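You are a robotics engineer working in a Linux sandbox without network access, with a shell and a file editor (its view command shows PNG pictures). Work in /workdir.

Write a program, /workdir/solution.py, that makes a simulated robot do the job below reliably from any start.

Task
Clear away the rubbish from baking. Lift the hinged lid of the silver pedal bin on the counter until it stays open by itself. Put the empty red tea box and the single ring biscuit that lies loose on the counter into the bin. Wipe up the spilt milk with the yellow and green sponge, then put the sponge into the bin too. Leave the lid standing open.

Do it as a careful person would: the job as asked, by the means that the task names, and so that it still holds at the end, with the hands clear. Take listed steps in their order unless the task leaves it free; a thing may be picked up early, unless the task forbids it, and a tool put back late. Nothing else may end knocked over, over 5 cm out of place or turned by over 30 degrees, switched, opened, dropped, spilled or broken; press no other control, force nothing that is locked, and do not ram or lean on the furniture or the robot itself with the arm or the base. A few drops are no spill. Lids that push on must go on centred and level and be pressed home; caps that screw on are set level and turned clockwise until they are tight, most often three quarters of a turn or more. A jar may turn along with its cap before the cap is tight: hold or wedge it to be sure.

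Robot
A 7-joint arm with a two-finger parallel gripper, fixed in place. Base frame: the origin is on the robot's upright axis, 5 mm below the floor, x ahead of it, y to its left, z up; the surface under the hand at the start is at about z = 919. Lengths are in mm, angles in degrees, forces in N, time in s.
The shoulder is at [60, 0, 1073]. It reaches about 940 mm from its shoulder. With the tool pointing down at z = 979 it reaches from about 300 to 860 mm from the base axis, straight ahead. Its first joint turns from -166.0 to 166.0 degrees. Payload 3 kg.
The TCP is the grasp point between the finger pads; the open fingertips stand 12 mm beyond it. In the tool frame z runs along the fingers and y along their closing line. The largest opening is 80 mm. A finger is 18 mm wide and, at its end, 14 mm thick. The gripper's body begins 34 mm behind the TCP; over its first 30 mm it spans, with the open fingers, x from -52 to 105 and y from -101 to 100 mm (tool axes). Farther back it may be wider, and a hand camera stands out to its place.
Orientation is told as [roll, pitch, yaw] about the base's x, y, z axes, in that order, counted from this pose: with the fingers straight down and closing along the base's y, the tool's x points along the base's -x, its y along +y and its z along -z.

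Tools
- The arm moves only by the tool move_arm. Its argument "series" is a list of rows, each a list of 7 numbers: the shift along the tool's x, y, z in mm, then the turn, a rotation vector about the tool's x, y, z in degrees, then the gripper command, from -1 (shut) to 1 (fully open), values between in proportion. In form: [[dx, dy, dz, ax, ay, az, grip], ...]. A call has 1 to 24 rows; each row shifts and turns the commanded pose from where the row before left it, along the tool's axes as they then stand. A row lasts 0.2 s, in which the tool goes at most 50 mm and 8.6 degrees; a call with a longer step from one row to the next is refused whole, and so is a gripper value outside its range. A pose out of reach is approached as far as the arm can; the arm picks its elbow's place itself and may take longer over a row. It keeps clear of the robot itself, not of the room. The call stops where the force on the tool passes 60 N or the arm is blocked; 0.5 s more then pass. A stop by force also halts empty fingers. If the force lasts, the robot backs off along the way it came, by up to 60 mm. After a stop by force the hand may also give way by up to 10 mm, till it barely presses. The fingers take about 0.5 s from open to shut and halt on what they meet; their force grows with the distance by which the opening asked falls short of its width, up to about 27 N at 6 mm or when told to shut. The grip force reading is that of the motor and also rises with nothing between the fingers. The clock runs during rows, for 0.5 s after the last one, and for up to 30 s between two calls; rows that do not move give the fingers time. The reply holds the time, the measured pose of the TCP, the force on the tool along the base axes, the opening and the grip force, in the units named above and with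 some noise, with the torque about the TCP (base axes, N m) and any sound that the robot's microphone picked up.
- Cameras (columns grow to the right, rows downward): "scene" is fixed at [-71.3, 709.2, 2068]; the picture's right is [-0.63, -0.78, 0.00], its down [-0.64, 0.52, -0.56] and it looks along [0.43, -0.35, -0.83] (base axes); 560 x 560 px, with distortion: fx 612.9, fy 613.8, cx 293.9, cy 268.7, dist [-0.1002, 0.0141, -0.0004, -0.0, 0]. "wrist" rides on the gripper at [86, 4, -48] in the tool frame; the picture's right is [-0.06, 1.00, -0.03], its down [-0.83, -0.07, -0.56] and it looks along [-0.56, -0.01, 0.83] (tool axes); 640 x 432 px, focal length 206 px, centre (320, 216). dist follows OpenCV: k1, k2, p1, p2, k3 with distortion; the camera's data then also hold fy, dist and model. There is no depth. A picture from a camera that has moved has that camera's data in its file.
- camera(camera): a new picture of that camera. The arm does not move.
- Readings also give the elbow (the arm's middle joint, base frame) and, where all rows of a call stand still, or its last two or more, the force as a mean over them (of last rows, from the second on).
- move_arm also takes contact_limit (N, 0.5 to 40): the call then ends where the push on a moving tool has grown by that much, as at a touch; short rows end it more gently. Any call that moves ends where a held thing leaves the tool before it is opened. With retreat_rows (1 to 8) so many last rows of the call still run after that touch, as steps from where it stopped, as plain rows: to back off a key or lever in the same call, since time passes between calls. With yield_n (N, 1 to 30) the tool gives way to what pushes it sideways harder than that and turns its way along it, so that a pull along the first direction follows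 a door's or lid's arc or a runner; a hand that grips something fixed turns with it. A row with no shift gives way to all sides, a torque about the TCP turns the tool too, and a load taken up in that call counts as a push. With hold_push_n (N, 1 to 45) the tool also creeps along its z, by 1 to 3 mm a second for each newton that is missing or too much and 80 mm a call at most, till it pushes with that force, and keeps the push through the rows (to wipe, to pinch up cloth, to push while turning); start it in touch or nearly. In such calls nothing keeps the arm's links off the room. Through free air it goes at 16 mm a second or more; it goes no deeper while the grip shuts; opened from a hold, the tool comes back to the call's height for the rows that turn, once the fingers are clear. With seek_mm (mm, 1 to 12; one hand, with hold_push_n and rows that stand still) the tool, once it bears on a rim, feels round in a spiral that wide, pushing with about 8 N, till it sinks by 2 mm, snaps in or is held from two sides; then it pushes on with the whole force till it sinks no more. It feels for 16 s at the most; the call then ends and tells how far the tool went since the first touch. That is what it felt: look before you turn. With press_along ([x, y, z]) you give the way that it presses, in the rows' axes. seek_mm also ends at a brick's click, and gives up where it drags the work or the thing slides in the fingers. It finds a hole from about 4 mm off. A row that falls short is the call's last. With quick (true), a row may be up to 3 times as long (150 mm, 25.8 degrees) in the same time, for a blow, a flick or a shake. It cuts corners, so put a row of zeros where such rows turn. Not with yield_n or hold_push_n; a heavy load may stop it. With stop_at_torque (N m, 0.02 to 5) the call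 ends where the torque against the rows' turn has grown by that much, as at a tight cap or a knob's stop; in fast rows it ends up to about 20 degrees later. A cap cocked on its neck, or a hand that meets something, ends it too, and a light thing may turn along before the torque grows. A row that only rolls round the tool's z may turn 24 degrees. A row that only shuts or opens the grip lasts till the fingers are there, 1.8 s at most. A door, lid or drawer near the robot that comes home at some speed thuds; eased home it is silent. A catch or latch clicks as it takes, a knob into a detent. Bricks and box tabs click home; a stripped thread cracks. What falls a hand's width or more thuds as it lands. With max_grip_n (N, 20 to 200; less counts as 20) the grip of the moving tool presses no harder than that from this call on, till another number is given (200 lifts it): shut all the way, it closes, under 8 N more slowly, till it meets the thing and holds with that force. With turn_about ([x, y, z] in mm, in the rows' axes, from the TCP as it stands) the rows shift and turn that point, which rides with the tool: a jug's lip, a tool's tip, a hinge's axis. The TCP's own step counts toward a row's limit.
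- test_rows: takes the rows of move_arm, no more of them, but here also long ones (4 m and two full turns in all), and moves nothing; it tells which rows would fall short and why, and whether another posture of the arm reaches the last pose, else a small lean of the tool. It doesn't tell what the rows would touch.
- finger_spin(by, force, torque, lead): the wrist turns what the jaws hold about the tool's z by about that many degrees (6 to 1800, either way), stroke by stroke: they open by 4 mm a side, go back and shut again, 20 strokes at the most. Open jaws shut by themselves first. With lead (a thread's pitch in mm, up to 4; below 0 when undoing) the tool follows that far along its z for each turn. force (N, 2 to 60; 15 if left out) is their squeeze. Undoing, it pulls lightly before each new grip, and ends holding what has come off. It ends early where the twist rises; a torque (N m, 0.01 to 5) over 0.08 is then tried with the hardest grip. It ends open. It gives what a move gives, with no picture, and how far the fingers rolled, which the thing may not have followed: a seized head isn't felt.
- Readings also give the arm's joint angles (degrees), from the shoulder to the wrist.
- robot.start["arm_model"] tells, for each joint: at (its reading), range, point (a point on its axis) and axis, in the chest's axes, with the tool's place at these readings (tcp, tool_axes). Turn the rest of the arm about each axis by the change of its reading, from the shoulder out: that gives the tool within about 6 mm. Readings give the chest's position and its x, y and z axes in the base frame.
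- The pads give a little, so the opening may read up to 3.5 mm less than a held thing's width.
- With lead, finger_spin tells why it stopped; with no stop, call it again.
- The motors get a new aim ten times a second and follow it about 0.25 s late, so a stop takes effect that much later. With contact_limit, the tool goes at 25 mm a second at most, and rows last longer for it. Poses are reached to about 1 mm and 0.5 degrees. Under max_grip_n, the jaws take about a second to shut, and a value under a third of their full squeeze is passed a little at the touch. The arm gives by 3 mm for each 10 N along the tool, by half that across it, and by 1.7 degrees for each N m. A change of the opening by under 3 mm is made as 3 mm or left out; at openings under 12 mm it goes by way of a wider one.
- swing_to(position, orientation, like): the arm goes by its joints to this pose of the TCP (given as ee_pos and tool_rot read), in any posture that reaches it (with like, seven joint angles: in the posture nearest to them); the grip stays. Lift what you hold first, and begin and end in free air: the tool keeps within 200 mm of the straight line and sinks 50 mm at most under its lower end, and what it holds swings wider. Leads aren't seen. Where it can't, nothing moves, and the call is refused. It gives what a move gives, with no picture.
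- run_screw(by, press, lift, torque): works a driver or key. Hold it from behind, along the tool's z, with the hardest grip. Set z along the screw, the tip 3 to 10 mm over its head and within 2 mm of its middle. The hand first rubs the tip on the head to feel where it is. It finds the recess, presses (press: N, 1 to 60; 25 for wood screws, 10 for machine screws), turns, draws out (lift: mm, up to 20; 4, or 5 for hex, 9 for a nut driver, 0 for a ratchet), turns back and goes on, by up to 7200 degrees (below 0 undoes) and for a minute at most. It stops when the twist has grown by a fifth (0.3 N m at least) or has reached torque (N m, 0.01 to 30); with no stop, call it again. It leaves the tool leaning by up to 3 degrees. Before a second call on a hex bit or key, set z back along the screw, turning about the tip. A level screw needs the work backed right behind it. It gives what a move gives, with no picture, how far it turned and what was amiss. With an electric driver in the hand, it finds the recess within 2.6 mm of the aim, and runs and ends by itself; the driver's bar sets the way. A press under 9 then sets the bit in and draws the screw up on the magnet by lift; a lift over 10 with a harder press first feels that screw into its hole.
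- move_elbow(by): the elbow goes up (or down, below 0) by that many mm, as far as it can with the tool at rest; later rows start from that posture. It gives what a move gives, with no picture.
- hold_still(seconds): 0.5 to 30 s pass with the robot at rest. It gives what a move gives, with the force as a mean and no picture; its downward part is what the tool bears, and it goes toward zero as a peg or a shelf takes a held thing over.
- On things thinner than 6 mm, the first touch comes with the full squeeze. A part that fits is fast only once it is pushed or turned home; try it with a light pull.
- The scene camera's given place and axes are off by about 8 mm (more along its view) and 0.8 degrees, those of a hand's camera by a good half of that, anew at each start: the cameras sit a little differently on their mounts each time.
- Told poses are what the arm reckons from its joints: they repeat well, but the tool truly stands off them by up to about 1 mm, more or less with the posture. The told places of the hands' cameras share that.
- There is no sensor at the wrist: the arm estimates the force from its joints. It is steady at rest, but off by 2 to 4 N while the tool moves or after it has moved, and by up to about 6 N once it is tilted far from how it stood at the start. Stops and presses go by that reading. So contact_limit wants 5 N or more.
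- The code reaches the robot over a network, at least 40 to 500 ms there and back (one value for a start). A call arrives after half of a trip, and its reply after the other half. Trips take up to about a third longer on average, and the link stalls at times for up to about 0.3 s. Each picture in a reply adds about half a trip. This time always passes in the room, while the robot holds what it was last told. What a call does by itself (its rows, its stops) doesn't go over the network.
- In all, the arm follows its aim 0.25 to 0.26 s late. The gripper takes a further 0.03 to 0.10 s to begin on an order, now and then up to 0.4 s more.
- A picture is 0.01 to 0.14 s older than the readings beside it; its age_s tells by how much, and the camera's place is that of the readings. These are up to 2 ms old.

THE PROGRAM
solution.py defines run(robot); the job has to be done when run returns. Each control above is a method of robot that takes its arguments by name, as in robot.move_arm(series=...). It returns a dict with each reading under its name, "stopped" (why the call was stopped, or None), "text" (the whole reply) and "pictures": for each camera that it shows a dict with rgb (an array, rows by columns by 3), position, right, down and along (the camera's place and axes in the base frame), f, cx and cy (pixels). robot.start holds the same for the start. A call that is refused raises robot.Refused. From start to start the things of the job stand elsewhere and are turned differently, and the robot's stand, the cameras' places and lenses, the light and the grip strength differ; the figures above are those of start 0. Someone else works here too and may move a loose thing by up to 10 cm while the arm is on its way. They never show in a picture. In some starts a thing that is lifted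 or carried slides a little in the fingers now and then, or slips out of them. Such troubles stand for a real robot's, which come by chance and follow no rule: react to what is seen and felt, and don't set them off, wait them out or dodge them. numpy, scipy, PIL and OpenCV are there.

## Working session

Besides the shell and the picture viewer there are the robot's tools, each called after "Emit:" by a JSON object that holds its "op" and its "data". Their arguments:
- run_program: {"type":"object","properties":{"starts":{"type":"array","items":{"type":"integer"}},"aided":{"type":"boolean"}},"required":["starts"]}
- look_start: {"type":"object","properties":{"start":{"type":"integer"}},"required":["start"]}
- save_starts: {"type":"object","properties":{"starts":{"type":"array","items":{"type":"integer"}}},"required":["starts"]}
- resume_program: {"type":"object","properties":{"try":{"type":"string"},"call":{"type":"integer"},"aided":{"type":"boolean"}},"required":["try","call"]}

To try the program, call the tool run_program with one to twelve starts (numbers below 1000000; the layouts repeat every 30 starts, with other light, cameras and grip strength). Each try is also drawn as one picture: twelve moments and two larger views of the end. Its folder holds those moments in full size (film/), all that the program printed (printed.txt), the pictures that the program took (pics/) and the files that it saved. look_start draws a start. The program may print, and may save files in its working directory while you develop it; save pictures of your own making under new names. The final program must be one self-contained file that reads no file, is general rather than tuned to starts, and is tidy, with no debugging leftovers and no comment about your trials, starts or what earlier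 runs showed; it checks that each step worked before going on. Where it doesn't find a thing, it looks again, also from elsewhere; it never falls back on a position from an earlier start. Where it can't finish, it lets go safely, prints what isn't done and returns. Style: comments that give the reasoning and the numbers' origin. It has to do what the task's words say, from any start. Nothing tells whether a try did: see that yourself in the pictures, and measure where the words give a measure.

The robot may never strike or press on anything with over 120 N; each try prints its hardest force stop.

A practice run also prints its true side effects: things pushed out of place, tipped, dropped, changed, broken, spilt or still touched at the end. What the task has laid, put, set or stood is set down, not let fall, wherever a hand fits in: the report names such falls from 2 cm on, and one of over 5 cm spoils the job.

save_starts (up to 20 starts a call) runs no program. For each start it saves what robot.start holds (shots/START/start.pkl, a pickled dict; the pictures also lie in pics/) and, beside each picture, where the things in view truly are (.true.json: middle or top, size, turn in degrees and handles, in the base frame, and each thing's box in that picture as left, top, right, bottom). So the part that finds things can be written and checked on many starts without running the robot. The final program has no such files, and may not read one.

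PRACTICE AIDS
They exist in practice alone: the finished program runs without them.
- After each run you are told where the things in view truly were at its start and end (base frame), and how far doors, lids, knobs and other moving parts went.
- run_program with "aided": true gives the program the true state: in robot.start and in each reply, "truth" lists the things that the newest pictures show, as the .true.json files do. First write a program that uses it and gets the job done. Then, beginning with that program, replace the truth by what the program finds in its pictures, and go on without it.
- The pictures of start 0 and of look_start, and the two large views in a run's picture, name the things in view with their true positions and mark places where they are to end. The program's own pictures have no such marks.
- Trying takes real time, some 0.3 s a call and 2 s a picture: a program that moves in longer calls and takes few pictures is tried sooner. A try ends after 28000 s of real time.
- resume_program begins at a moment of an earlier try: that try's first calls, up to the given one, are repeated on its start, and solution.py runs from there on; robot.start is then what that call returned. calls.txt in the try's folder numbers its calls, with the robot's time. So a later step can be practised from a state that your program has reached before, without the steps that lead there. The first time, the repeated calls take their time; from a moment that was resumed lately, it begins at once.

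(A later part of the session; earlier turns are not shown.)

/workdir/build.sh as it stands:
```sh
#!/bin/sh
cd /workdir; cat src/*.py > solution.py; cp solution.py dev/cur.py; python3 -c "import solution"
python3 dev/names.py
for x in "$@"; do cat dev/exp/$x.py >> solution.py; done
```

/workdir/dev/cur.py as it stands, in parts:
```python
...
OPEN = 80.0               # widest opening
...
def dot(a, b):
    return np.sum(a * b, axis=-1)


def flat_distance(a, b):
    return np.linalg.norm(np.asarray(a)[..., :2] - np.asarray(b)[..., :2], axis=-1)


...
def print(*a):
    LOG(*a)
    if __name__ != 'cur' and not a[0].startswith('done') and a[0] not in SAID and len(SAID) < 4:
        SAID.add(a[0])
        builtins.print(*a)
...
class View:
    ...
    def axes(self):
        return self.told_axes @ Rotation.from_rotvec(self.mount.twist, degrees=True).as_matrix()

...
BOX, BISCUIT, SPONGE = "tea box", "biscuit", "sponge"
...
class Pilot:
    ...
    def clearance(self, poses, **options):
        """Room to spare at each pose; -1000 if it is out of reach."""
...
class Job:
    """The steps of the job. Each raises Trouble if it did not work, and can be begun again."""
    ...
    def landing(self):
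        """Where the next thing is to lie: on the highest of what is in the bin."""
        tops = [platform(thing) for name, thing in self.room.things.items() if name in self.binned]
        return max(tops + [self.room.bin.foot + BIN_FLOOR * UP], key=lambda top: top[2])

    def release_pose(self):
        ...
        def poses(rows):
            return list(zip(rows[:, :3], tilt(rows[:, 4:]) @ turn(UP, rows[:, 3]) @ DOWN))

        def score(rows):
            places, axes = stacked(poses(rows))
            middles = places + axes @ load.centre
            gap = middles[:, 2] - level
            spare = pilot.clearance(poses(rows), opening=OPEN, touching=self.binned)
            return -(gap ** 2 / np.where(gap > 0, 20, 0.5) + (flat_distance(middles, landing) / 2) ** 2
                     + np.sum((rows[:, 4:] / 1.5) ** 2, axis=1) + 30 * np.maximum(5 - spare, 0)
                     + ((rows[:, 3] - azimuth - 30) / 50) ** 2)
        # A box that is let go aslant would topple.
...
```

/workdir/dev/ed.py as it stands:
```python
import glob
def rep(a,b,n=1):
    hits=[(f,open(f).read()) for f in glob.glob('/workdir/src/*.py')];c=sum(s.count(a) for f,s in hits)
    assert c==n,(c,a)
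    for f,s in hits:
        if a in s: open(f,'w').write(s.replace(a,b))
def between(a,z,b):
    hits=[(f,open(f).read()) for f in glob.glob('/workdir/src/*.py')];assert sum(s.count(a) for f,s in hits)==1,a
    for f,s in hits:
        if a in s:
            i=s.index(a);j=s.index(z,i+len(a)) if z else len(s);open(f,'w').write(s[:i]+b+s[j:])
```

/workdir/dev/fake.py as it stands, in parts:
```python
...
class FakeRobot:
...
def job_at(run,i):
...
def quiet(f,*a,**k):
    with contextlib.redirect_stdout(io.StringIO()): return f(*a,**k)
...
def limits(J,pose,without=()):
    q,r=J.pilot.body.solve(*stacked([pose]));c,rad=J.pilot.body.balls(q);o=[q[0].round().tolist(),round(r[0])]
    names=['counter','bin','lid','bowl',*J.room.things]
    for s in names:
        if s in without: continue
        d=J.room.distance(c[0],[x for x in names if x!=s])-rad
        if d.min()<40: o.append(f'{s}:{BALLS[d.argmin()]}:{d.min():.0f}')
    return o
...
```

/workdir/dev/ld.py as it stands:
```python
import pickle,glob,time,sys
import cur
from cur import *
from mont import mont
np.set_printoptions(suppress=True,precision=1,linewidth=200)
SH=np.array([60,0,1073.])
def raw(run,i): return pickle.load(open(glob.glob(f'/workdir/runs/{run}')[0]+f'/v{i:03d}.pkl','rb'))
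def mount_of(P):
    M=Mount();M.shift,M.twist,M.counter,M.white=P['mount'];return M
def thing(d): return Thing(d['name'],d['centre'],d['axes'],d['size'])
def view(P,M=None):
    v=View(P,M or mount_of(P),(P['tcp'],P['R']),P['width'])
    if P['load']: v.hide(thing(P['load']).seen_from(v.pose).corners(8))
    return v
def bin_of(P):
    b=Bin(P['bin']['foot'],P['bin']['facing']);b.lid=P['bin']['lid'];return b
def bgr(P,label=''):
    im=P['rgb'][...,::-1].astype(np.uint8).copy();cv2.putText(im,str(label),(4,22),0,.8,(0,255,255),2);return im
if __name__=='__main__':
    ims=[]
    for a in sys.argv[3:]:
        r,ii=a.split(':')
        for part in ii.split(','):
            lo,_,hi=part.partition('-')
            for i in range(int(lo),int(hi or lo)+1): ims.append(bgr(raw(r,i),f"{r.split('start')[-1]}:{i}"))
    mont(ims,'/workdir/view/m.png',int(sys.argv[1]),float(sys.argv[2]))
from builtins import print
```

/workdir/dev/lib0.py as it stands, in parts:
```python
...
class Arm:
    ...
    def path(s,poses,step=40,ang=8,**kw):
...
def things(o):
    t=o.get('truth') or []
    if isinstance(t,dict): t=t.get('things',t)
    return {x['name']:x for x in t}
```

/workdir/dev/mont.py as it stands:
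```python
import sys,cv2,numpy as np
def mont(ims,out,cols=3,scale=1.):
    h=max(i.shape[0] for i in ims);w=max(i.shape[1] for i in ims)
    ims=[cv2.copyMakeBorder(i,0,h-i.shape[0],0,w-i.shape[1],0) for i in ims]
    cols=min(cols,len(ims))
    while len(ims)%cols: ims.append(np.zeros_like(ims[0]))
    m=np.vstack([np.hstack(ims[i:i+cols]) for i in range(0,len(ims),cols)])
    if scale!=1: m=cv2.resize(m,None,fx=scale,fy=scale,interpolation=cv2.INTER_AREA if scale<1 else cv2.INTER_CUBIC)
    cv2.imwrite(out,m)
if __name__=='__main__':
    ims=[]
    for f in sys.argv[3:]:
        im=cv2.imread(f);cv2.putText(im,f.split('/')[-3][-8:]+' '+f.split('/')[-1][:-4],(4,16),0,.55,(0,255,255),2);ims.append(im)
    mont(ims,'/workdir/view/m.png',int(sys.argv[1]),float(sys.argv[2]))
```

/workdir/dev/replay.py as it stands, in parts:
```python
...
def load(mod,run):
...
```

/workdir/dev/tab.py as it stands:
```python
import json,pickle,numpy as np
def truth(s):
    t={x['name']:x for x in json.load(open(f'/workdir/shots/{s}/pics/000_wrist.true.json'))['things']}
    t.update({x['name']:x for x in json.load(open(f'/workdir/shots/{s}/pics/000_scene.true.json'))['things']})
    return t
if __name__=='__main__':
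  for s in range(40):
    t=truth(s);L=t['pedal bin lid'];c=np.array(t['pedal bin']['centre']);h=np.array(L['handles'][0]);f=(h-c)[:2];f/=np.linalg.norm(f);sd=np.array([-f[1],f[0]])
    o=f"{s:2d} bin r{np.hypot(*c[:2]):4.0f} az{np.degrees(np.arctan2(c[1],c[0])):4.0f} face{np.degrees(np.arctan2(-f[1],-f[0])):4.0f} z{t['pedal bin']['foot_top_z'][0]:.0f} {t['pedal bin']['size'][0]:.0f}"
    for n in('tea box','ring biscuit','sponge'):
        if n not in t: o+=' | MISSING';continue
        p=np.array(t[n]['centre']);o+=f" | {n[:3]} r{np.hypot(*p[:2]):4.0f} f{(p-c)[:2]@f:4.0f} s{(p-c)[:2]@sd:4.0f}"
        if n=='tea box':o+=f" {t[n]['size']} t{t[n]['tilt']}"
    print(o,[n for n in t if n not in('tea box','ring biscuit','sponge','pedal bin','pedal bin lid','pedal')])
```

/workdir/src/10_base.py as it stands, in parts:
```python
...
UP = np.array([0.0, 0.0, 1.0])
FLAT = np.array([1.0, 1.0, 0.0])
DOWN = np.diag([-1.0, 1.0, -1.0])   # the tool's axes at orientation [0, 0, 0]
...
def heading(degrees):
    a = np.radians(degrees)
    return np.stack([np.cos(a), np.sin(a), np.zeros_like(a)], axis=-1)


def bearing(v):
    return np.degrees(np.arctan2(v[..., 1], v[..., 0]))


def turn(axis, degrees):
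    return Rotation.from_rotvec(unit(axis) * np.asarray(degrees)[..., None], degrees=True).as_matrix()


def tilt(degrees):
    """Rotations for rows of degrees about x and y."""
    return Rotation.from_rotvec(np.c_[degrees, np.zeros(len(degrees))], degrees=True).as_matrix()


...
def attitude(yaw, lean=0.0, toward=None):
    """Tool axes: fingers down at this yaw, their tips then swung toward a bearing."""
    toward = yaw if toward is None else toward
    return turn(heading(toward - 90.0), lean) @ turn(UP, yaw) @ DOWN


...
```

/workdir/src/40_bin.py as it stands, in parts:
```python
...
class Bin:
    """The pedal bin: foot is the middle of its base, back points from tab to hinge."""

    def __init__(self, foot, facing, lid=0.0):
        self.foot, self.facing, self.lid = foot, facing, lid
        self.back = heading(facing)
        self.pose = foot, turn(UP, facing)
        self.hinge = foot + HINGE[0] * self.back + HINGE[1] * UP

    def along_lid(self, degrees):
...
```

View /workdir/view/v.png

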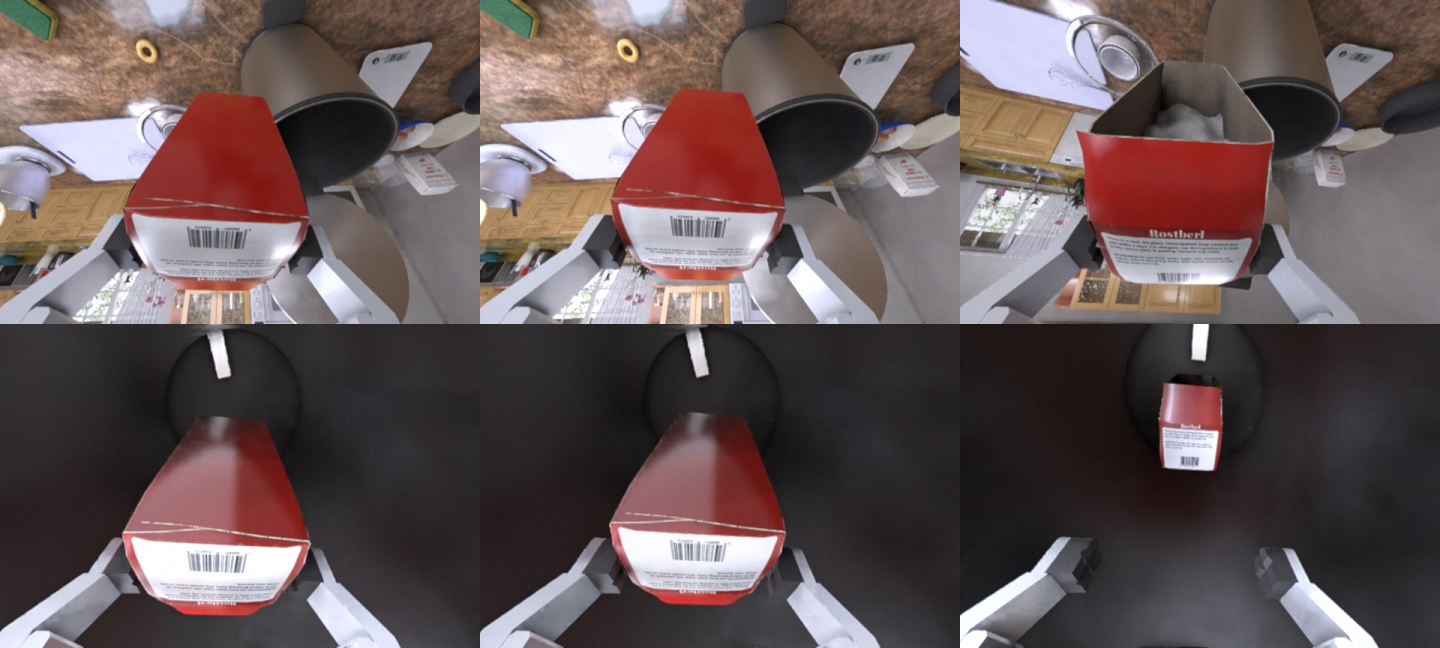

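```bash
cd /workdir/dev; cat > t64.py <<'E'
from ld import *
import re,os
R=[]
for d in sorted(glob.glob('/workdir/runs/0[3-6]*')):
    if not os.path.exists(d+'/log.txt') or not os.path.exists(d+'/v012.pkl'): continue
    P=pickle.load(open(d+'/v012.pkl','rb'))
    if not P.get('bin'): continue
    cam=P['R'].T@(P['position']-P['tcp']);az=bearing(P['bin']['foot']-[60,0,0]);L=open(d+'/log.txt').read()
    ct=P['R'].T@(P['position']+np.array([P['right'],P['down'],P['along']]).T@P['mount'][0]-P['tcp'])
    for m in re.finditer(r'# release (\[[^\]]*\])',L):
        r=eval(m.group(1));y=r[3]+az;o=np.array([*r[:2],0])
        ax=tilt(np.array([r[4:6]]))[0]@turn(UP,y)@DOWN
        c=o+ax@(cam+[5,0,-8]);c2=o+ax@(ct+[5,0,-8])
        R.append([int(d.split('start')[1]),o@heading(y),o@heading(y+90),*cam,np.hypot(*c[:2]),np.hypot(*c2[:2]),r[3],'met something on its way into' in L])
R=np.array(R);np.set_printoptions(linewidth=200,suppress=True)
print(len(R),R[:,-1].sum());print('start along side camxyz radial radial_true yaw met');print(R[np.argsort(-R[:,6])[:10]].round(1));print(R[np.argsort(R[:,8])[:5]].round(1))
print('along',np.percentile(R[:,1],[0,5,25,50,75,95,100]).round(1),'side',np.percentile(R[:,2],[0,5,25,50,75,95,100]).round(1),'radial',np.percentile(R[:,6],[0,25,50,75,90,95]).round(1))
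P=pickle.load(open('/workdir/runs/067_start169/v012.pkl','rb'));cam=P['R'].T@(P['position']-P['tcp']);ct=P['R'].T@(P['position']+np.array([P['right'],P['down'],P['along']]).T@P['mount'][0]-P['tcp'])
ax=attitude(-3.);o=np.array([-2,6.5,0]);print('169',cam.round(1),[np.hypot(*(o+ax@(c+[5,0,-8]))[:2]).round(1) for c in (cam,ct)])
from fake import *
J,P=job_at('067_start169',17);b=J.room.bin
for z in (300,280,270,260,240,200): print(z,limits(J,(b.foot+[-2,6.5,z],ax)))
E
python3 t64.py 2>&1 | grep -v '^  #'
```

```text
195 9.0
start along side camxyz radial radial_true yaw met
[[ 26.    0.6   1.   89.2   1.3 -52.   93.6  91.2  -2.5   0. ]
 [ 26.   -0.    0.6  89.2   1.3 -52.   93.4  91.1  37.5   0. ]
 [ 17.   -1.4   1.1  87.   -0.6 -49.3  93.4  99.2  22.5   0. ]
 [ 17.   -1.5   6.3  87.   -0.6 -49.3  93.3  99.2  22.5   0. ]
 [ 45.   -1.    0.9  87.3  -2.3 -49.5  93.3  91.8  23.8   0. ]
 [ 31.    6.4  -0.2  84.5   4.  -45.   93.2  93.6 131.2   1. ]
 [ 29.   -0.6   0.7  89.6  -6.1 -48.1  93.2  94.9  21.2   0. ]
 [ 29.    1.5   0.9  89.6  -6.1 -48.1  93.2  95.   62.5   0. ]
 [147.    5.2   2.2  93.4  -3.2 -48.8  93.2  92.1  15.    0. ]
 [ 29.    0.7   3.   89.6  -6.1 -48.1  93.2  95.   86.2   0. ]]
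[[  10.    20.5   -1.1   88.4    3.7  -47.    73.3   68.  -110.     0. ]
 [  10.    20.1   -4.1   88.4    3.7  -47.    73.9   68.5 -106.2    0. ]
 [  10.    20.1   -4.2   88.4    3.7  -47.    73.9   68.5 -106.2    0. ]
 [  10.    20.1   -4.2   88.4    3.7  -47.    73.9   68.5 -106.2    0. ]
 [  13.    13.9   -2.6   89.2    2.4  -48.1   80.5   81.1  -80.     0. ]]
along [-5.7 -3.4  1.8  9.9 12.  20.1 34.7] side [-6.  -4.1 -0.9  0.   2.   4.4  7.9] radial [57.  78.6 84.2 92.5 93.  93.2]
169 [ 81.   -0.4 -44.5] [np.float64(88.6), np.float64(85.2)]
300 [[8.0, 9.0, 0.0, 88.0, -0.0, 84.0, 11.0], 72, 'bin:palm:6']
280 [[8.0, 8.0, 0.0, 91.0, -0.0, 81.0, 11.0], 69, 'bin:palm2:4']
270 [[8.0, 8.0, 0.0, 93.0, 0.0, 79.0, 11.0], 67, 'bin:palm2:4']
260 [[8.0, 8.0, 0.0, 94.0, 0.0, 78.0, 11.0], 66, 'bin:palm2:4']
240 [[8.0, 8.0, 0.0, 97.0, -0.0, 75.0, 11.0], 63, 'bin:palm2:4']
200 [[8.0, 9.0, 0.0, 102.0, 0.0, 69.0, 11.0], 57, 'bin:palm2:4']
```

```bash
cd /workdir/dev; cat > t65.py <<'E'
from ld import *
from tab import truth
import re,os
R=[]
for d in sorted(glob.glob('/workdir/runs/0[3-6]*')):
    if not os.path.exists(d+'/log.txt') or not os.path.exists(d+'/v012.pkl'): continue
    P=pickle.load(open(d+'/v012.pkl','rb'))
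    if not P.get('bin'): continue
    n=int(d.split('start')[1]);az=bearing(P['bin']['foot']-[60,0,0]);L=open(d+'/log.txt').read()
    e=(P['bin']['foot']-truth(n%30)['pedal bin']['centre'])*FLAT
    for part in L.split('# release ')[1:]:
        r=eval(part[:part.index(']')+1]);y=r[3]+az;o=np.array([*r[:2],0])+e
        ax=tilt(np.array([r[4:6]]))[0]@turn(UP,y)@DOWN;o=o-75*ax[:,2]
        R.append([int(d.split('/')[-1][:3]),n,o@heading(y),o@heading(y+90),r[2],r[3],np.hypot(*e[:2]),'met something on its way into' in part,'24.0]' in part.split('\n')[0]])
R=np.array(R);np.set_printoptions(linewidth=200,suppress=True)
print('run start along side z yaw binerr met box');print(R[R[:,7]>0].round(1));o=np.argsort(R[:,3]);print(R[o[:5]].round(1));print(R[o[-7:]].round(1));print('bin err',np.percentile(R[:,6],[50,90,99]).round(1))
E
python3 t65.py 2>&1 | grep -v '^  #'; sed -n 1,45p ../src/40_bin.py
```

```text
run start along side z yaw binerr met box
[[ 36.   49.   -3.7  -2.1 214.8  10.    2.    1.    0. ]
 [ 37.   31.  -11.8  -1.7 159.2 133.8   0.3   1.    1. ]]
[[ 31.   16.    2.6  -5.6 208.  -27.5   0.9   0.    0. ]
 [ 32.   18.    1.5  -5.4 214.8 -21.2   1.2   0.    0. ]
 [ 31.   16.    2.9  -5.4 193.  -25.    0.9   0.    0. ]
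 [ 31.   11.   -1.1  -5.4 208.8 -16.2   0.7   0.    0. ]
 [ 31.   11.   -1.3  -5.2 194.5   8.8   0.7   0.    0. ]]
[[ 39.   42.   10.2   5.  204.2  61.2   2.1   0.    0. ]
 [ 32.   19.    6.8   5.5 211.8  30.    2.7   0.    0. ]
 [ 32.   19.    5.6   5.8 213.2  32.5   2.7   0.    0. ]
 [ 32.   19.    7.1   5.9 212.5  30.    2.7   0.    0. ]
 [ 32.   19.    6.1   6.  213.2  30.    2.7   0.    0. ]
 [ 32.   19.    6.4   6.4 211.8  31.2   2.7   0.    0. ]
 [ 32.   19.    6.1   6.4 211.   28.8   2.7   0.    0. ]]
bin err [1.2 2.1 4.3]
# --------------------------------------------------------- finding bin and bowl

class Bin:
    """The pedal bin: foot is the middle of its base, back points from tab to hinge."""

    def __init__(self, foot, facing, lid=0.0):
        self.foot, self.facing, self.lid = foot, facing, lid
        self.back = heading(facing)
        self.pose = foot, turn(UP, facing)
        self.hinge = foot + HINGE[0] * self.back + HINGE[1] * UP

    def along_lid(self, degrees):
        """Direction from the hinge to the tab with the lid open so far."""
        angle = np.radians(np.asarray(degrees, float))[..., None]
        return -self.back * np.cos(angle) + UP * np.sin(angle)

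    def corners(self):
        ring = (BIN_RADIUS + 6) * heading(np.arange(0.0, 360, 15))
        return self.foot + np.vstack([ring + h * UP for h in np.linspace(0, LID_TOP - 10, 6)])

    def _local(self, points):
        return np.moveaxis((points - self.foot) @ turn(UP, self.facing), -1, 0)

    def distance(self, points):
        """Distance from the hollow body and the pedal."""
        back, side, up = self._local(points)
        wall = box_distance([(BIN_RADIUS - BIN_INSIDE) / 2, BIN_RIM],
                            np.hypot(back, side) - (BIN_RADIUS + BIN_INSIDE) / 2, up)
        inner, outer, half, top = PEDAL
        return np.minimum(wall, box_distance([(outer - inner) / 2, half, top], back + (outer + inner) / 2, side, up))

    def lid_distance(self, points):
        """Distance from the lid, taken as a thick disc, and from its tab."""
        back, side, up = self._local(points - self.hinge + self.foot)
        cos, sin, _ = heading(self.lid)
        out, over = up * sin - back * cos - HINGE[0], up * cos + back * sin
        thick = (LID_TOP - HINGE[1]) / 2
        inner, outer, half, _ = TAB
        return np.minimum(box_distance([BIN_RADIUS, thick], np.hypot(out, side), over - thick),
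                          box_distance([(outer - inner) / 2, half, 4], out - (outer + inner) / 2, side, over))


def ring_edges(view, centres, radius, sigma, side=0):
    """Edge clearness round level circles; side 1 keeps the near part, -1 the far part."""
    out = heading(np.arange(0.0, 360, 7.5))
```

```bash
cd /workdir/dev; cp cur.py old_cur.py; cat > e72.py <<'E'
from ed import *
rep('''            spare = pilot.clearance(poses(rows), opening=OPEN, touching=self.binned)
''','''            spare = pilot.clearance(poses(rows), opening=OPEN, touching=self.binned)
            # The palm, widest 70 mm behind the TCP, leaves under 10 mm at either end: it is kept in the middle.
            aside = np.abs(dot((places - 70 * axes[:, :, 2] - bin_.foot) * FLAT, axes[:, :, 1]))
''')
rep('''                     + ((rows[:, 3] - azimuth - 30) / 50) ** 2)''','''                     + 10 * np.maximum(aside - 2, 0) + ((rows[:, 3] - azimuth - 30) / 50) ** 2)''')
E
python3 e72.py; cd ..; ./build.sh; cd dev; cat > t66.py <<'E'
from fake import *
import os,old_cur
R=[]
for d in sorted(glob.glob('/workdir/runs/0[46]*'))[::2]:
    if not os.path.exists(d+'/v030.pkl'): continue
    n=int(d.split('start')[1]);seen=set()
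    for f in sorted(glob.glob(d+'/v0*.pkl')):
        P=pickle.load(open(f,'rb'))
        if not P.get('load') or P['load']['name'] in seen or flat_distance(P['tcp'],P['bin']['foot'])>60: continue
        name=P['load']['name'];seen.add(name)
        J=Job(FakeRobot(n%30));J.mount.counter=P['mount'][2];J.room.bin=bin_of(P);J.room.things={k:thing(v) for k,v in P['things'].items()}
        J.binned={k for k,t in J.room.things.items() if flat_distance(t.centre,J.room.bin.foot)<115};J.pilot.load=L=thing(P['load'])
        row=[[BOX,BISCUIT,SPONGE].index(name)]
        old_cur.DEBUG=lambda *a:None
        for fn in (old_cur.Job.release_pose,Job.release_pose):
            p,a=quiet(fn,J);m=p+a@L.centre;l=J.landing()
            row+=[abs(((p-70*a[:,2]-J.room.bin.foot)*FLAT)@a[:,1]),m[2]-L.height/2-l[2],flat_distance(m,l)]
        R.append(row)
R=np.array(R);np.set_printoptions(linewidth=200,suppress=True)
print('aside gap off | aside gap off')
for k in range(3): print(k,(R[:,0]==k).sum(),np.median(R[R[:,0]==k,1:],0).round(1),R[R[:,0]==k,1:].max(0).round(1))
E
python3 t66.py 2>&1 | tail -5
```

```text
aside gap off | aside gap off
0 9 [ 0.1 42.6  0.2  0.1 42.6  0.2] [ 2.8 49.9 12.8  0.7 49.9 12.6]
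1 9 [ 1.6 12.6  0.4  1.  12.6  0.4] [ 4.5 17.7  2.   2.  17.   2. ]
2 9 [ 3.1 -2.6  0.2  2.  -2.6  0.3] [4.8 1.8 2.7 2.  1.2 3.4]
```

Emit:
{"op": "run_program", "data": {"starts": [199,214,203,237,186,187,188,189,190,191,193,194]}}

```text
start 199: the program ran to its end; ended at 353 s after 169 calls; force stops 0; side effects: none; picture: runs/068_start199/film.png
truly, at the start (base frame, mm): pedal bin lid middle [663.0, 73.0, 1268.0], turned to -0.0 degrees (shut 0.0, open 94.0); ring biscuit middle [620.0, -304.0, 912.0], turned 119.0 degrees; pedal bin middle [664.0, 73.0, 1078.0], turned -76.0 degrees; tea box middle [402.0, -398.0, 947.0], turned 107.0 degrees; sponge middle [541.0, -539.0, 922.0]; pedal middle [518.0, 38.0, 944.0], turned to -0.0 degrees (shut 0.0, open 6.0); kitchen scale tare button middle [620.0, 336.0, 924.0], slid to -0.0 (shut 0.0, open 2.0)
truly, at the end (base frame, mm): pedal bin lid middle [800.0, 106.0, 1380.0], turned to 90.6 degrees (shut 0.0, open 94.0); pedal bin middle [664.0, 73.0, 1078.0], turned -76.0 degrees; sponge middle [664.0, 76.0, 1106.0]
truly, parts that move: pedal bin lid turns from 0 (shut) to 94 (open) degrees: -0 at the start, -0 to 90.6 on the way, 90.6 at the end; pedal turns from 0 (shut) to 6 (open) degrees: -0 at the start, -0 to -0 on the way, -0 at the end; kitchen scale tare button slides from 0 (shut) to 2 (open) mm: -0 at the start, -0 to -0 on the way, -0 at the end; spice drawer slides from 0 (shut) to 380 (open) mm: 0 at the start, 0 to 0 on the way, 0 at the end; dial turns from 0 (shut) to 355 (open) degrees: 0 at the start, 0 to 0 on the way, 0 at the end
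done: open the lid
done: put the tea box into the bin
done: put the biscuit into the bin
done: wipe up the milk
done: put the sponge into the bin
done: leave the lid standing open

start 214: the program ran to its end; ended at 388 s after 182 calls; force stops 0; side effects: none; picture: runs/068_start214/film.png
truly, at the start (base frame, mm): pedal bin lid middle [432.0, 483.0, 1279.0], turned to -0.0 degrees (shut 0.0, open 94.0); ring biscuit middle [668.0, 246.0, 923.0], turned -39.0 degrees; pedal bin middle [433.0, 484.0, 1089.0], turned -36.0 degrees; tea box middle [776.0, -3.0, 956.0], turned -145.0 degrees; sponge middle [708.0, 91.0, 932.0]
truly, at the end (base frame, mm): pedal bin lid middle [514.0, 596.0, 1391.0], turned to 89.5 degrees (shut 0.0, open 94.0); pedal bin middle [433.0, 484.0, 1089.0], turned -36.0 degrees; sponge middle [428.0, 482.0, 1108.0]
truly, parts that move: pedal bin lid turns from 0 (shut) to 94 (open) degrees: -0 at the start, -0 to 89.5 on the way, 89.5 at the end; pedal turns from 0 (shut) to 6 (open) degrees: -0 at the start, -0 to -0 on the way, -0 at the end; spice drawer slides from 0 (shut) to 380 (open) mm: 0 at the start, 0 to 0 on the way, 0 at the end; kitchen scale tare button slides from 0 (shut) to 2 (open) mm: -0 at the start, -0 to -0 on the way, -0 at the end
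done: open the lid
done: put the tea box into the bin
done: put the biscuit into the bin
done: wipe up the milk
done: put the sponge into the bin
done: leave the lid standing open

start 203: the program ran to its end; ended at 333 s after 166 calls; force stops 0; side effects: none; picture: runs/068_start203/film.png
truly, at the start (base frame, mm): pedal bin lid middle [681.0, 94.0, 1278.0], turned to -0.0 degrees (shut 0.0, open 94.0); ring biscuit middle [507.0, -71.0, 921.0], turned 65.0 degrees; pedal bin middle [682.0, 94.0, 1087.0], turned -82.0 degrees; tea box middle [664.0, -376.0, 951.0], turned -61.0 degrees; sponge middle [541.0, -476.0, 931.0]; pedal middle [533.0, 75.0, 953.0], turned to -0.0 degrees (shut 0.0, open 6.0)
truly, at the end (base frame, mm): pedal bin lid middle [819.0, 113.0, 1390.0], turned to 89.6 degrees (shut 0.0, open 94.0); pedal bin middle [682.0, 94.0, 1087.0], turned -82.0 degrees; sponge middle [686.0, 98.0, 1115.0]
truly, parts that move: pedal bin lid turns from 0 (shut) to 94 (open) degrees: -0 at the start, -0 to 89.6 on the way, 89.6 at the end; pedal turns from 0 (shut) to 6 (open) degrees: -0 at the start, -0 to -0 on the way, -0 at the end; spice drawer slides from 0 (shut) to 380 (open) mm: 0 at the start, 0 to 0 on the way, 0 at the end; dial turns from 0 (shut) to 355 (open) degrees: 0 at the start, 0 to 0 on the way, 0 at the end
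done: open the lid
done: put the tea box into the bin
done: put the biscuit into the bin
done: wipe up the milk
done: put the sponge into the bin
done: leave the lid standing open

start 237: the program ran to its end; ended at 368 s after 182 calls; force stops 0; side effects: none; picture: runs/068_start237/film.png
truly, at the start (base frame, mm): pedal bin lid middle [55.0, 661.0, 1287.0], turned to -0.0 degrees (shut 0.0, open 94.0); ring biscuit middle [458.0, 476.0, 930.0], turned 153.0 degrees; pedal bin middle [55.0, 662.0, 1096.0], turned -14.0 degrees; tea box middle [660.0, 435.0, 964.0], turned -131.0 degrees; sponge middle [283.0, 353.0, 940.0]
truly, at the end (base frame, mm): pedal bin lid middle [89.0, 798.0, 1398.0], turned to 90.2 degrees (shut 0.0, open 94.0); pedal bin middle [55.0, 662.0, 1096.0], turned -14.0 degrees; sponge middle [58.0, 676.0, 1108.0]
truly, parts that move: pedal bin lid turns from 0 (shut) to 94 (open) degrees: -0 at the start, -0 to 90.2 on the way, 90.2 at the end; pedal turns from 0 (shut) to 6 (open) degrees: -0 at the start, -0 to -0 on the way, -0 at the end; kitchen scale tare button slides from 0 (shut) to 2 (open) mm: -0 at the start, -0 to -0 on the way, -0 at the end; spice drawer slides from 0 (shut) to 380 (open) mm: 0 at the start, 0 to 0 on the way, 0 at the end
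done: open the lid
done: put the tea box into the bin
done: put the biscuit into the bin
done: wipe up the milk
done: put the sponge into the bin
done: leave the lid standing open

start 186: the program ran to its end; ended at 335 s after 161 calls; force stops 0; side effects: none; picture: runs/068_start186/film.png
truly, at the start (base frame, mm): pedal bin lid middle [597.0, 2.0, 1286.0], turned to -0.0 degrees (shut 0.0, open 94.0); ring biscuit middle [581.0, -371.0, 929.0], turned 164.0 degrees; pedal bin middle [598.0, 2.0, 1095.0], turned -87.0 degrees; tea box middle [596.0, -675.0, 960.0], turned 163.0 degrees; sponge middle [401.0, -429.0, 939.0]; pedal middle [449.0, -7.0, 961.0], turned to -0.0 degrees (shut 0.0, open 6.0)
truly, at the end (base frame, mm): pedal bin lid middle [737.0, 10.0, 1398.0], turned to 89.8 degrees (shut 0.0, open 94.0); pedal bin middle [598.0, 2.0, 1095.0], turned -87.0 degrees; sponge middle [602.0, 3.0, 1117.0]
truly, parts that move: pedal bin lid turns from 0 (shut) to 94 (open) degrees: -0 at the start, -0 to 89.8 on the way, 89.8 at the end; pedal turns from 0 (shut) to 6 (open) degrees: -0 at the start, -0 to -0 on the way, -0 at the end; kitchen scale tare button slides from 0 (shut) to 2 (open) mm: -0 at the start, -0 to -0 on the way, -0 at the end
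done: open the lid
done: put the tea box into the bin
done: put the biscuit into the bin
done: wipe up the milk
done: put the sponge into the bin
done: leave the lid standing open

start 187: the program ran to its end; ended at 377 s after 180 calls; force stops 0; side effects: none; picture: runs/068_start187/film.png
truly, at the start (base frame, mm): pedal bin lid middle [610.0, 450.0, 1271.0], turned to -0.0 degrees (shut 0.0, open 94.0); ring biscuit middle [637.0, 281.0, 914.0], turned -99.0 degrees; pedal bin middle [611.0, 450.0, 1080.0], turned -76.0 degrees; tea box middle [503.0, -118.0, 947.0], turned -34.0 degrees; sponge middle [403.0, 2.0, 924.0]
truly, at the end (base frame, mm): pedal bin lid middle [748.0, 483.0, 1382.0], turned to 90.9 degrees (shut 0.0, open 94.0); pedal bin middle [611.0, 450.0, 1080.0], turned -76.0 degrees; sponge middle [601.0, 459.0, 1107.0]
truly, parts that move: pedal bin lid turns from 0 (shut) to 94 (open) degrees: -0 at the start, -0 to 90.9 on the way, 90.9 at the end; pedal turns from 0 (shut) to 6 (open) degrees: -0 at the start, -0 to -0 on the way, -0 at the end; spice drawer slides from 0 (shut) to 380 (open) mm: 0 at the start, 0 to 0 on the way, 0 at the end; dial turns from 0 (shut) to 355 (open) degrees: 0 at the start, 0 to 0 on the way, 0 at the end
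done: open the lid
done: put the tea box into the bin
done: put the biscuit into the bin
done: wipe up the milk
done: put the sponge into the bin
done: leave the lid standing open

start 188: the program ran to its end; ended at 335 s after 163 calls; force stops 0; side effects: none; picture: runs/068_start188/film.png
truly, at the start (base frame, mm): pedal bin lid middle [273.0, 652.0, 1282.0], turned to -0.0 degrees (shut 0.0, open 94.0); ring biscuit middle [426.0, 206.0, 926.0], turned -169.0 degrees; pedal bin middle [274.0, 653.0, 1092.0], turned -36.0 degrees; tea box middle [671.0, 135.0, 957.0], turned -126.0 degrees; sponge middle [194.0, 298.0, 935.0]
truly, at the end (base frame, mm): pedal bin lid middle [357.0, 766.0, 1394.0], turned to 90.7 degrees (shut 0.0, open 94.0); pedal bin middle [274.0, 653.0, 1092.0], turned -36.0 degrees; tea box middle [271.0, 660.0, 1019.0], turned 77.0 degrees; sponge middle [281.0, 654.0, 1123.0]
truly, parts that move: pedal bin lid turns from 0 (shut) to 94 (open) degrees: -0 at the start, -0 to 90.7 on the way, 90.7 at the end; pedal turns from 0 (shut) to 6 (open) degrees: -0 at the start, -0 to -0 on the way, -0 at the end; kitchen scale tare button slides from 0 (shut) to 2 (open) mm: -0 at the start, -0 to -0 on the way, -0 at the end; dial turns from 0 (shut) to 355 (open) degrees: 0 at the start, 0 to 0 on the way, 0 at the end; spice drawer slides from 0 (shut) to 380 (open) mm: 0 at the start, 0 to 0 on the way, 0 at the end
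done: open the lid
done: put the tea box into the bin
done: put the biscuit into the bin
done: wipe up the milk
done: put the sponge into the bin
done: leave the lid standing open

start 189: the program ran to its end; ended at 352 s after 163 calls; force stops 0; side effects: none; picture: runs/068_start189/film.png
truly, at the start (base frame, mm): pedal bin lid middle [413.0, 518.0, 1276.0], turned to -0.0 degrees (shut 0.0, open 94.0); ring biscuit middle [607.0, 305.0, 919.0], turned -68.0 degrees; pedal bin middle [413.0, 519.0, 1085.0], turned -25.0 degrees; tea box middle [697.0, 88.0, 953.0], turned -41.0 degrees; sponge middle [418.0, 166.0, 929.0]
truly, at the end (base frame, mm): pedal bin lid middle [473.0, 646.0, 1388.0], turned to 90.5 degrees (shut 0.0, open 94.0); pedal bin middle [413.0, 519.0, 1085.0], turned -25.0 degrees; sponge middle [418.0, 517.0, 1113.0]
truly, parts that move: pedal bin lid turns from 0 (shut) to 94 (open) degrees: -0 at the start, -0 to 90.5 on the way, 90.5 at the end; pedal turns from 0 (shut) to 6 (open) degrees: -0 at the start, -0 to -0 on the way, -0 at the end; spice drawer slides from 0 (shut) to 380 (open) mm: 0 at the start, 0 to 0 on the way, 0 at the end; kitchen scale tare button slides from 0 (shut) to 2 (open) mm: -0 at the start, -0 to -0 on the way, -0 at the end
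done: open the lid
done: put the tea box into the bin
done: put the biscuit into the bin
done: wipe up the milk
done: put the sponge into the bin
done: leave the lid standing open

start 190: the program ran to its end; ended at 428 s after 212 calls; force stops 0; side effects: none; picture: runs/068_start190/film.png
truly, at the start (base frame, mm): pedal bin lid middle [173.0, 674.0, 1273.0], turned to -0.0 degrees (shut 0.0, open 94.0); ring biscuit middle [380.0, 369.0, 917.0], turned -64.0 degrees; pedal bin middle [173.0, 675.0, 1083.0], turned 1.0 degrees; tea box middle [772.0, 450.0, 948.0], turned 65.0 degrees; sponge middle [608.0, 558.0, 926.0]
truly, at the end (base frame, mm): pedal bin lid middle [170.0, 816.0, 1385.0], turned to 90.7 degrees (shut 0.0, open 94.0); pedal bin middle [173.0, 675.0, 1083.0], turned 1.0 degrees; tea box middle [174.0, 674.0, 1003.0], turned 5.0 degrees; sponge middle [170.0, 681.0, 1102.0]
truly, parts that move: pedal bin lid turns from 0 (shut) to 94 (open) degrees: -0 at the start, -0 to 90.7 on the way, 90.7 at the end; pedal turns from 0 (shut) to 6 (open) degrees: -0 at the start, -0 to -0 on the way, -0 at the end; kitchen scale tare button slides from 0 (shut) to 2 (open) mm: -0 at the start, -0 to -0 on the way, -0 at the end; spice drawer slides from 0 (shut) to 380 (open) mm: 0 at the start, 0 to 0 on the way, 0 at the end
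done: open the lid
  trouble: it slipped out of the fingers
done: put the tea box into the bin
done: put the biscuit into the bin
done: wipe up the milk
done: put the sponge into the bin
done: leave the lid standing open

start 191: the program ran to its end; ended at 360 s after 165 calls; force stops 0; side effects: none; picture: runs/068_start191/film.png
truly, at the start (base frame, mm): pedal bin lid middle [375.0, 509.0, 1284.0], turned to -0.0 degrees (shut 0.0, open 94.0); ring biscuit middle [291.0, 298.0, 927.0], turned -10.0 degrees; pedal bin middle [375.0, 510.0, 1093.0], turned -35.0 degrees; tea box middle [706.0, -11.0, 960.0], turned -20.0 degrees; sponge middle [566.0, 274.0, 937.0]
truly, at the end (base frame, mm): pedal bin lid middle [454.0, 624.0, 1396.0], turned to 89.7 degrees (shut 0.0, open 94.0); pedal bin middle [375.0, 510.0, 1093.0], turned -35.0 degrees; sponge middle [389.0, 498.0, 1114.0]
truly, parts that move: pedal bin lid turns from 0 (shut) to 94 (open) degrees: -0 at the start, -0 to 89.7 on the way, 89.7 at the end; pedal turns from 0 (shut) to 6 (open) degrees: -0 at the start, -0 to -0 on the way, -0 at the end; spice drawer slides from 0 (shut) to 380 (open) mm: 0 at the start, 0 to 0 on the way, 0 at the end; kitchen scale tare button slides from 0 (shut) to 2 (open) mm: -0 at the start, -0 to -0 on the way, -0 at the end
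done: open the lid
done: put the tea box into the bin
done: put the biscuit into the bin
done: wipe up the milk
done: put the sponge into the bin
done: leave the lid standing open

start 193: the program ran to its end; ended at 397 s after 164 calls; force stops 0; side effects: none; picture: runs/068_start193/film.png
truly, at the start (base frame, mm): pedal bin lid middle [453.0, 468.0, 1270.0], turned to -0.0 degrees (shut 0.0, open 94.0); ring biscuit middle [457.0, 229.0, 913.0], turned -139.0 degrees; pedal bin middle [454.0, 468.0, 1079.0], turned -55.0 degrees; tea box middle [681.0, 124.0, 946.0], turned 21.0 degrees; sponge middle [742.0, -15.0, 923.0]
truly, at the end (base frame, mm): pedal bin lid middle [568.0, 548.0, 1382.0], turned to 89.9 degrees (shut 0.0, open 94.0); pedal bin middle [454.0, 468.0, 1079.0], turned -55.0 degrees; sponge middle [453.0, 479.0, 1097.0]
truly, parts that move: pedal bin lid turns from 0 (shut) to 94 (open) degrees: -0 at the start, -0 to 89.9 on the way, 89.9 at the end; pedal turns from 0 (shut) to 6 (open) degrees: -0 at the start, -0 to -0 on the way, -0 at the end; spice drawer slides from 0 (shut) to 380 (open) mm: 0 at the start, 0 to 0 on the way, 0 at the end; dial turns from 0 (shut) to 355 (open) degrees: 0 at the start, 0 to 0 on the way, 0 at the end
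done: open the lid
done: put the tea box into the bin
done: put the biscuit into the bin
done: wipe up the milk
done: put the sponge into the bin
done: leave the lid standing open

start 194: the program ran to its end; ended at 337 s after 168 calls; force stops 0; side effects: none; picture: runs/068_start194/film.png
truly, at the start (base frame, mm): pedal bin lid middle [330.0, 495.0, 1285.0], turned to -0.0 degrees (shut 0.0, open 94.0); ring biscuit middle [342.0, 145.0, 928.0], turned 51.0 degrees; pedal bin middle [330.0, 496.0, 1094.0], turned -28.0 degrees; tea box middle [683.0, -35.0, 963.0], turned -100.0 degrees; sponge middle [480.0, 44.0, 938.0]
truly, at the end (base frame, mm): pedal bin lid middle [395.0, 618.0, 1397.0], turned to 89.9 degrees (shut 0.0, open 94.0); pedal bin middle [330.0, 496.0, 1094.0], turned -28.0 degrees; sponge middle [330.0, 505.0, 1124.0]
truly, parts that move: pedal bin lid turns from 0 (shut) to 94 (open) degrees: -0 at the start, -0 to 89.9 on the way, 89.9 at the end; pedal turns from 0 (shut) to 6 (open) degrees: -0 at the start, -0 to -0 on the way, -0 at the end; spice drawer slides from 0 (shut) to 380 (open) mm: 0 at the start, 0 to 0 on the way, 0 at the end; kitchen scale tare button slides from 0 (shut) to 2 (open) mm: -0 at the start, -0 to -0 on the way, -0 at the end
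done: open the lid
done: put the tea box into the bin
done: put the biscuit into the bin
done: wipe up the milk
done: put the sponge into the bin
done: leave the lid standing open
```

View /workdir/view/v.png

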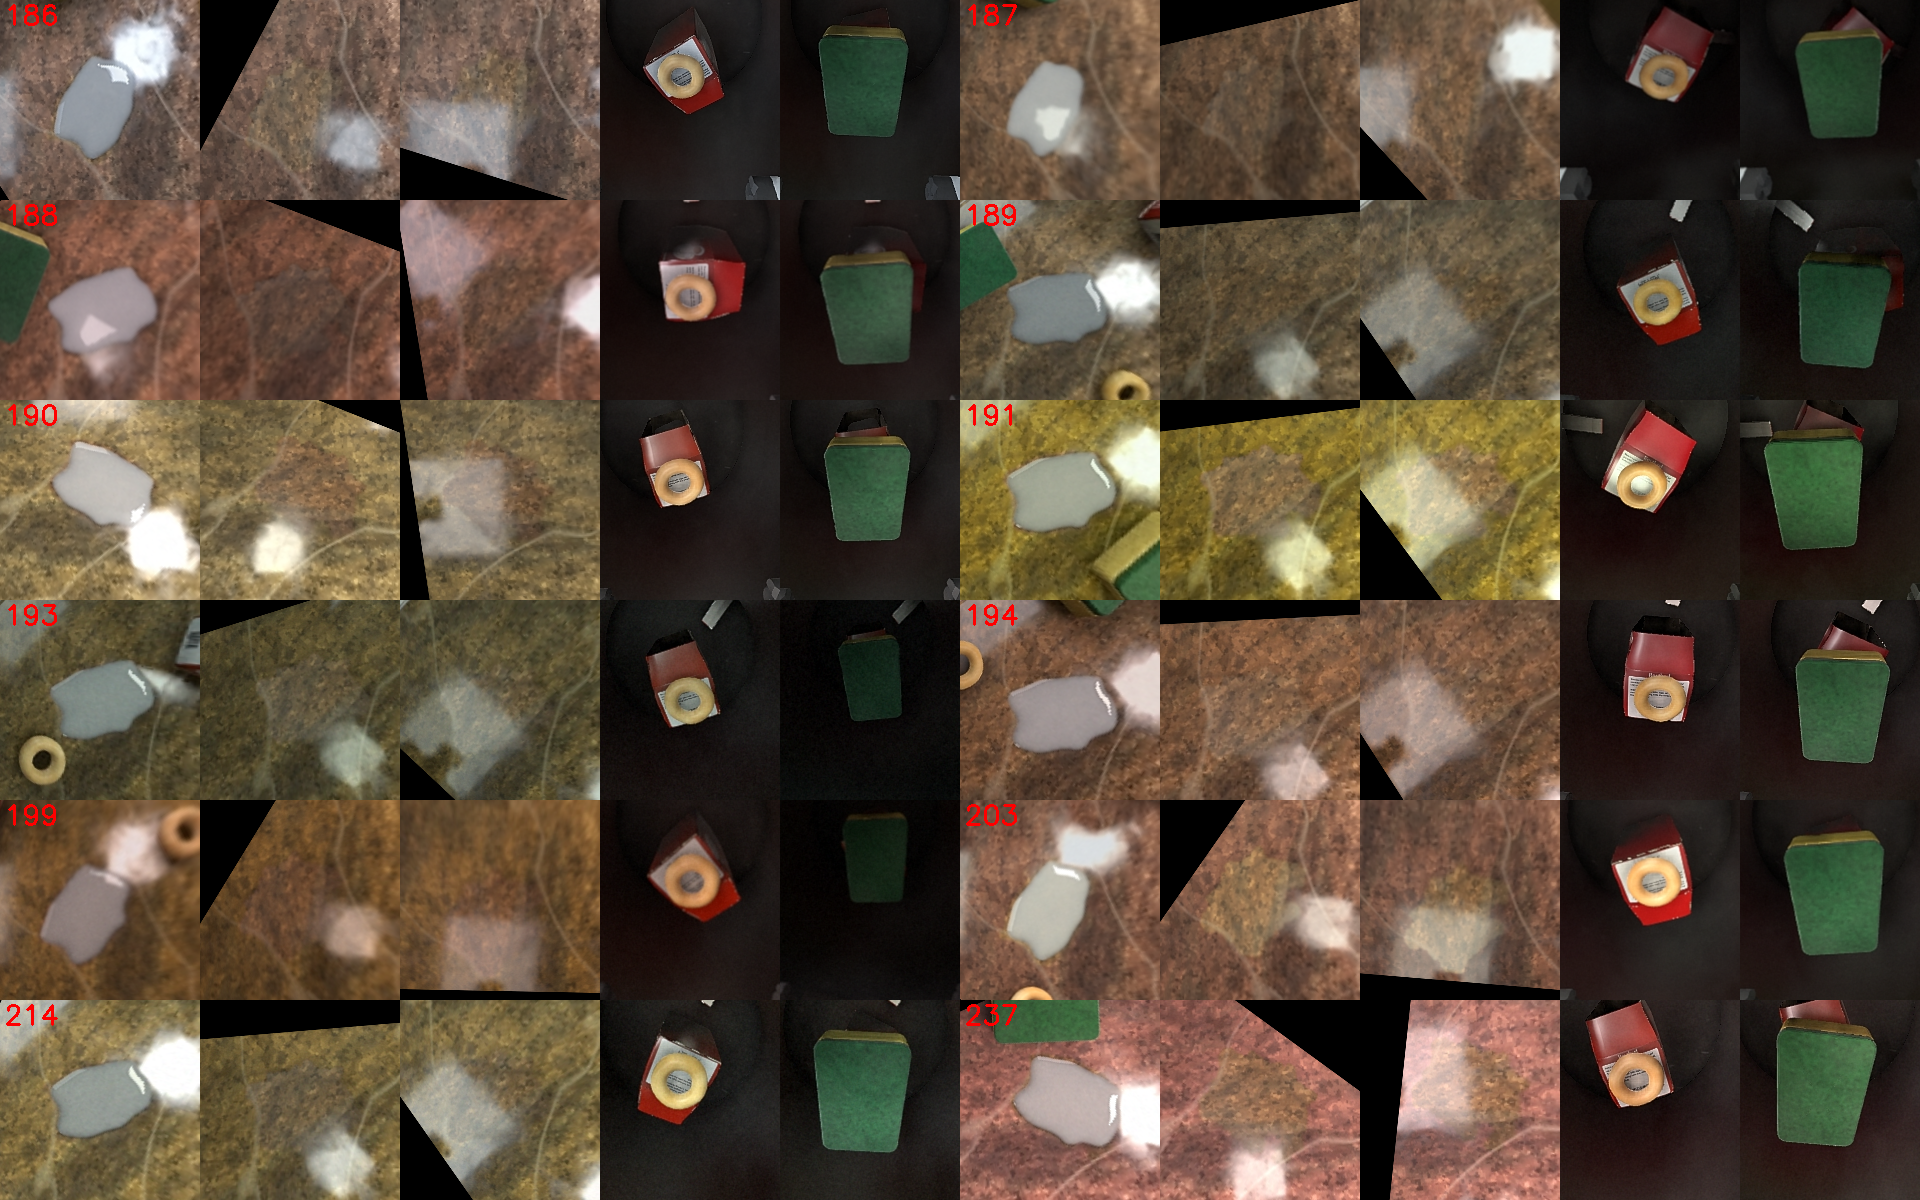

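View /workdir/runs/068_start190/film.png

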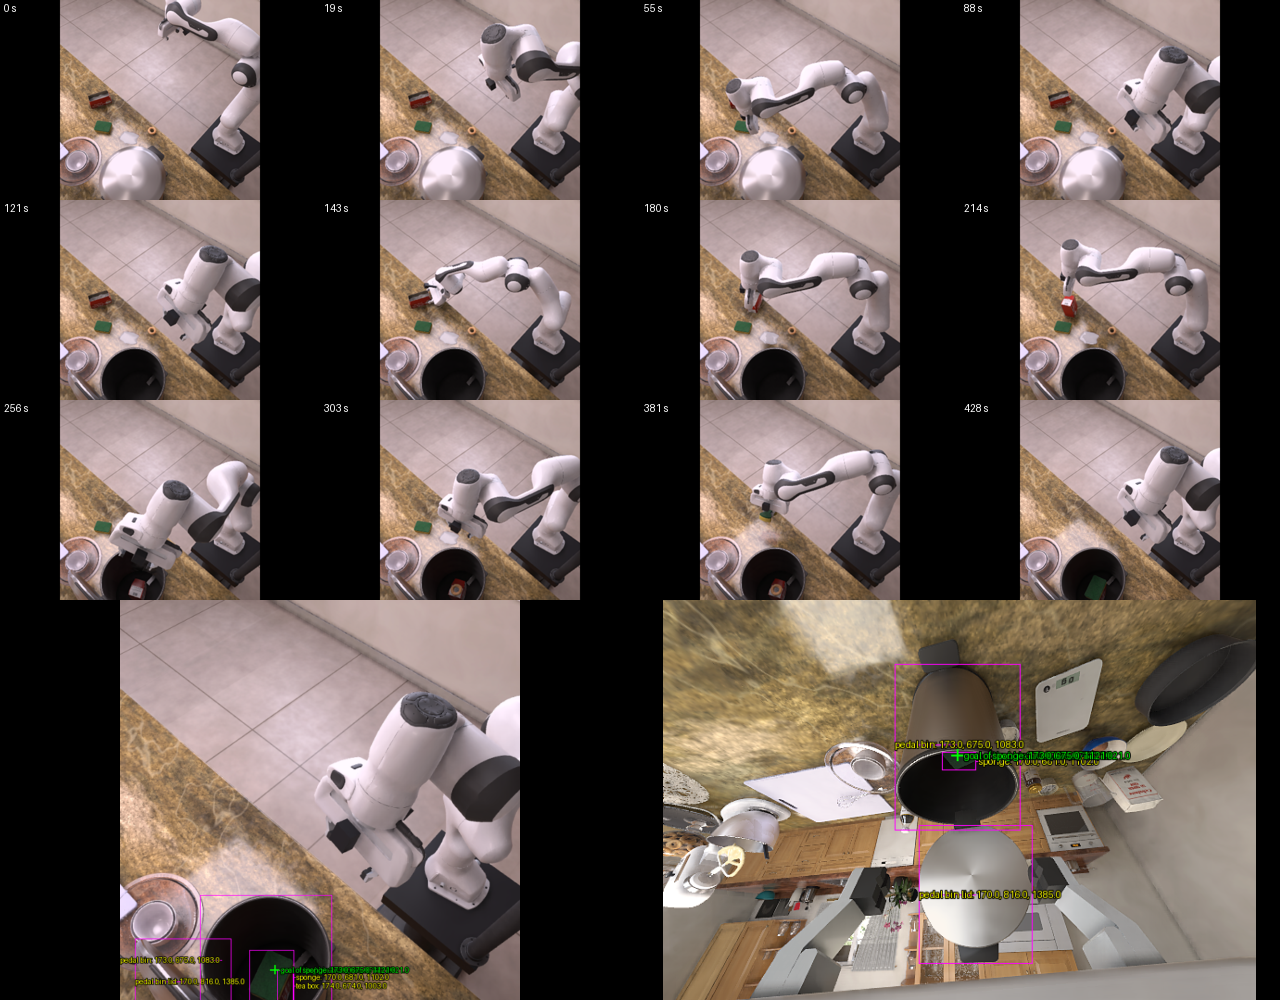

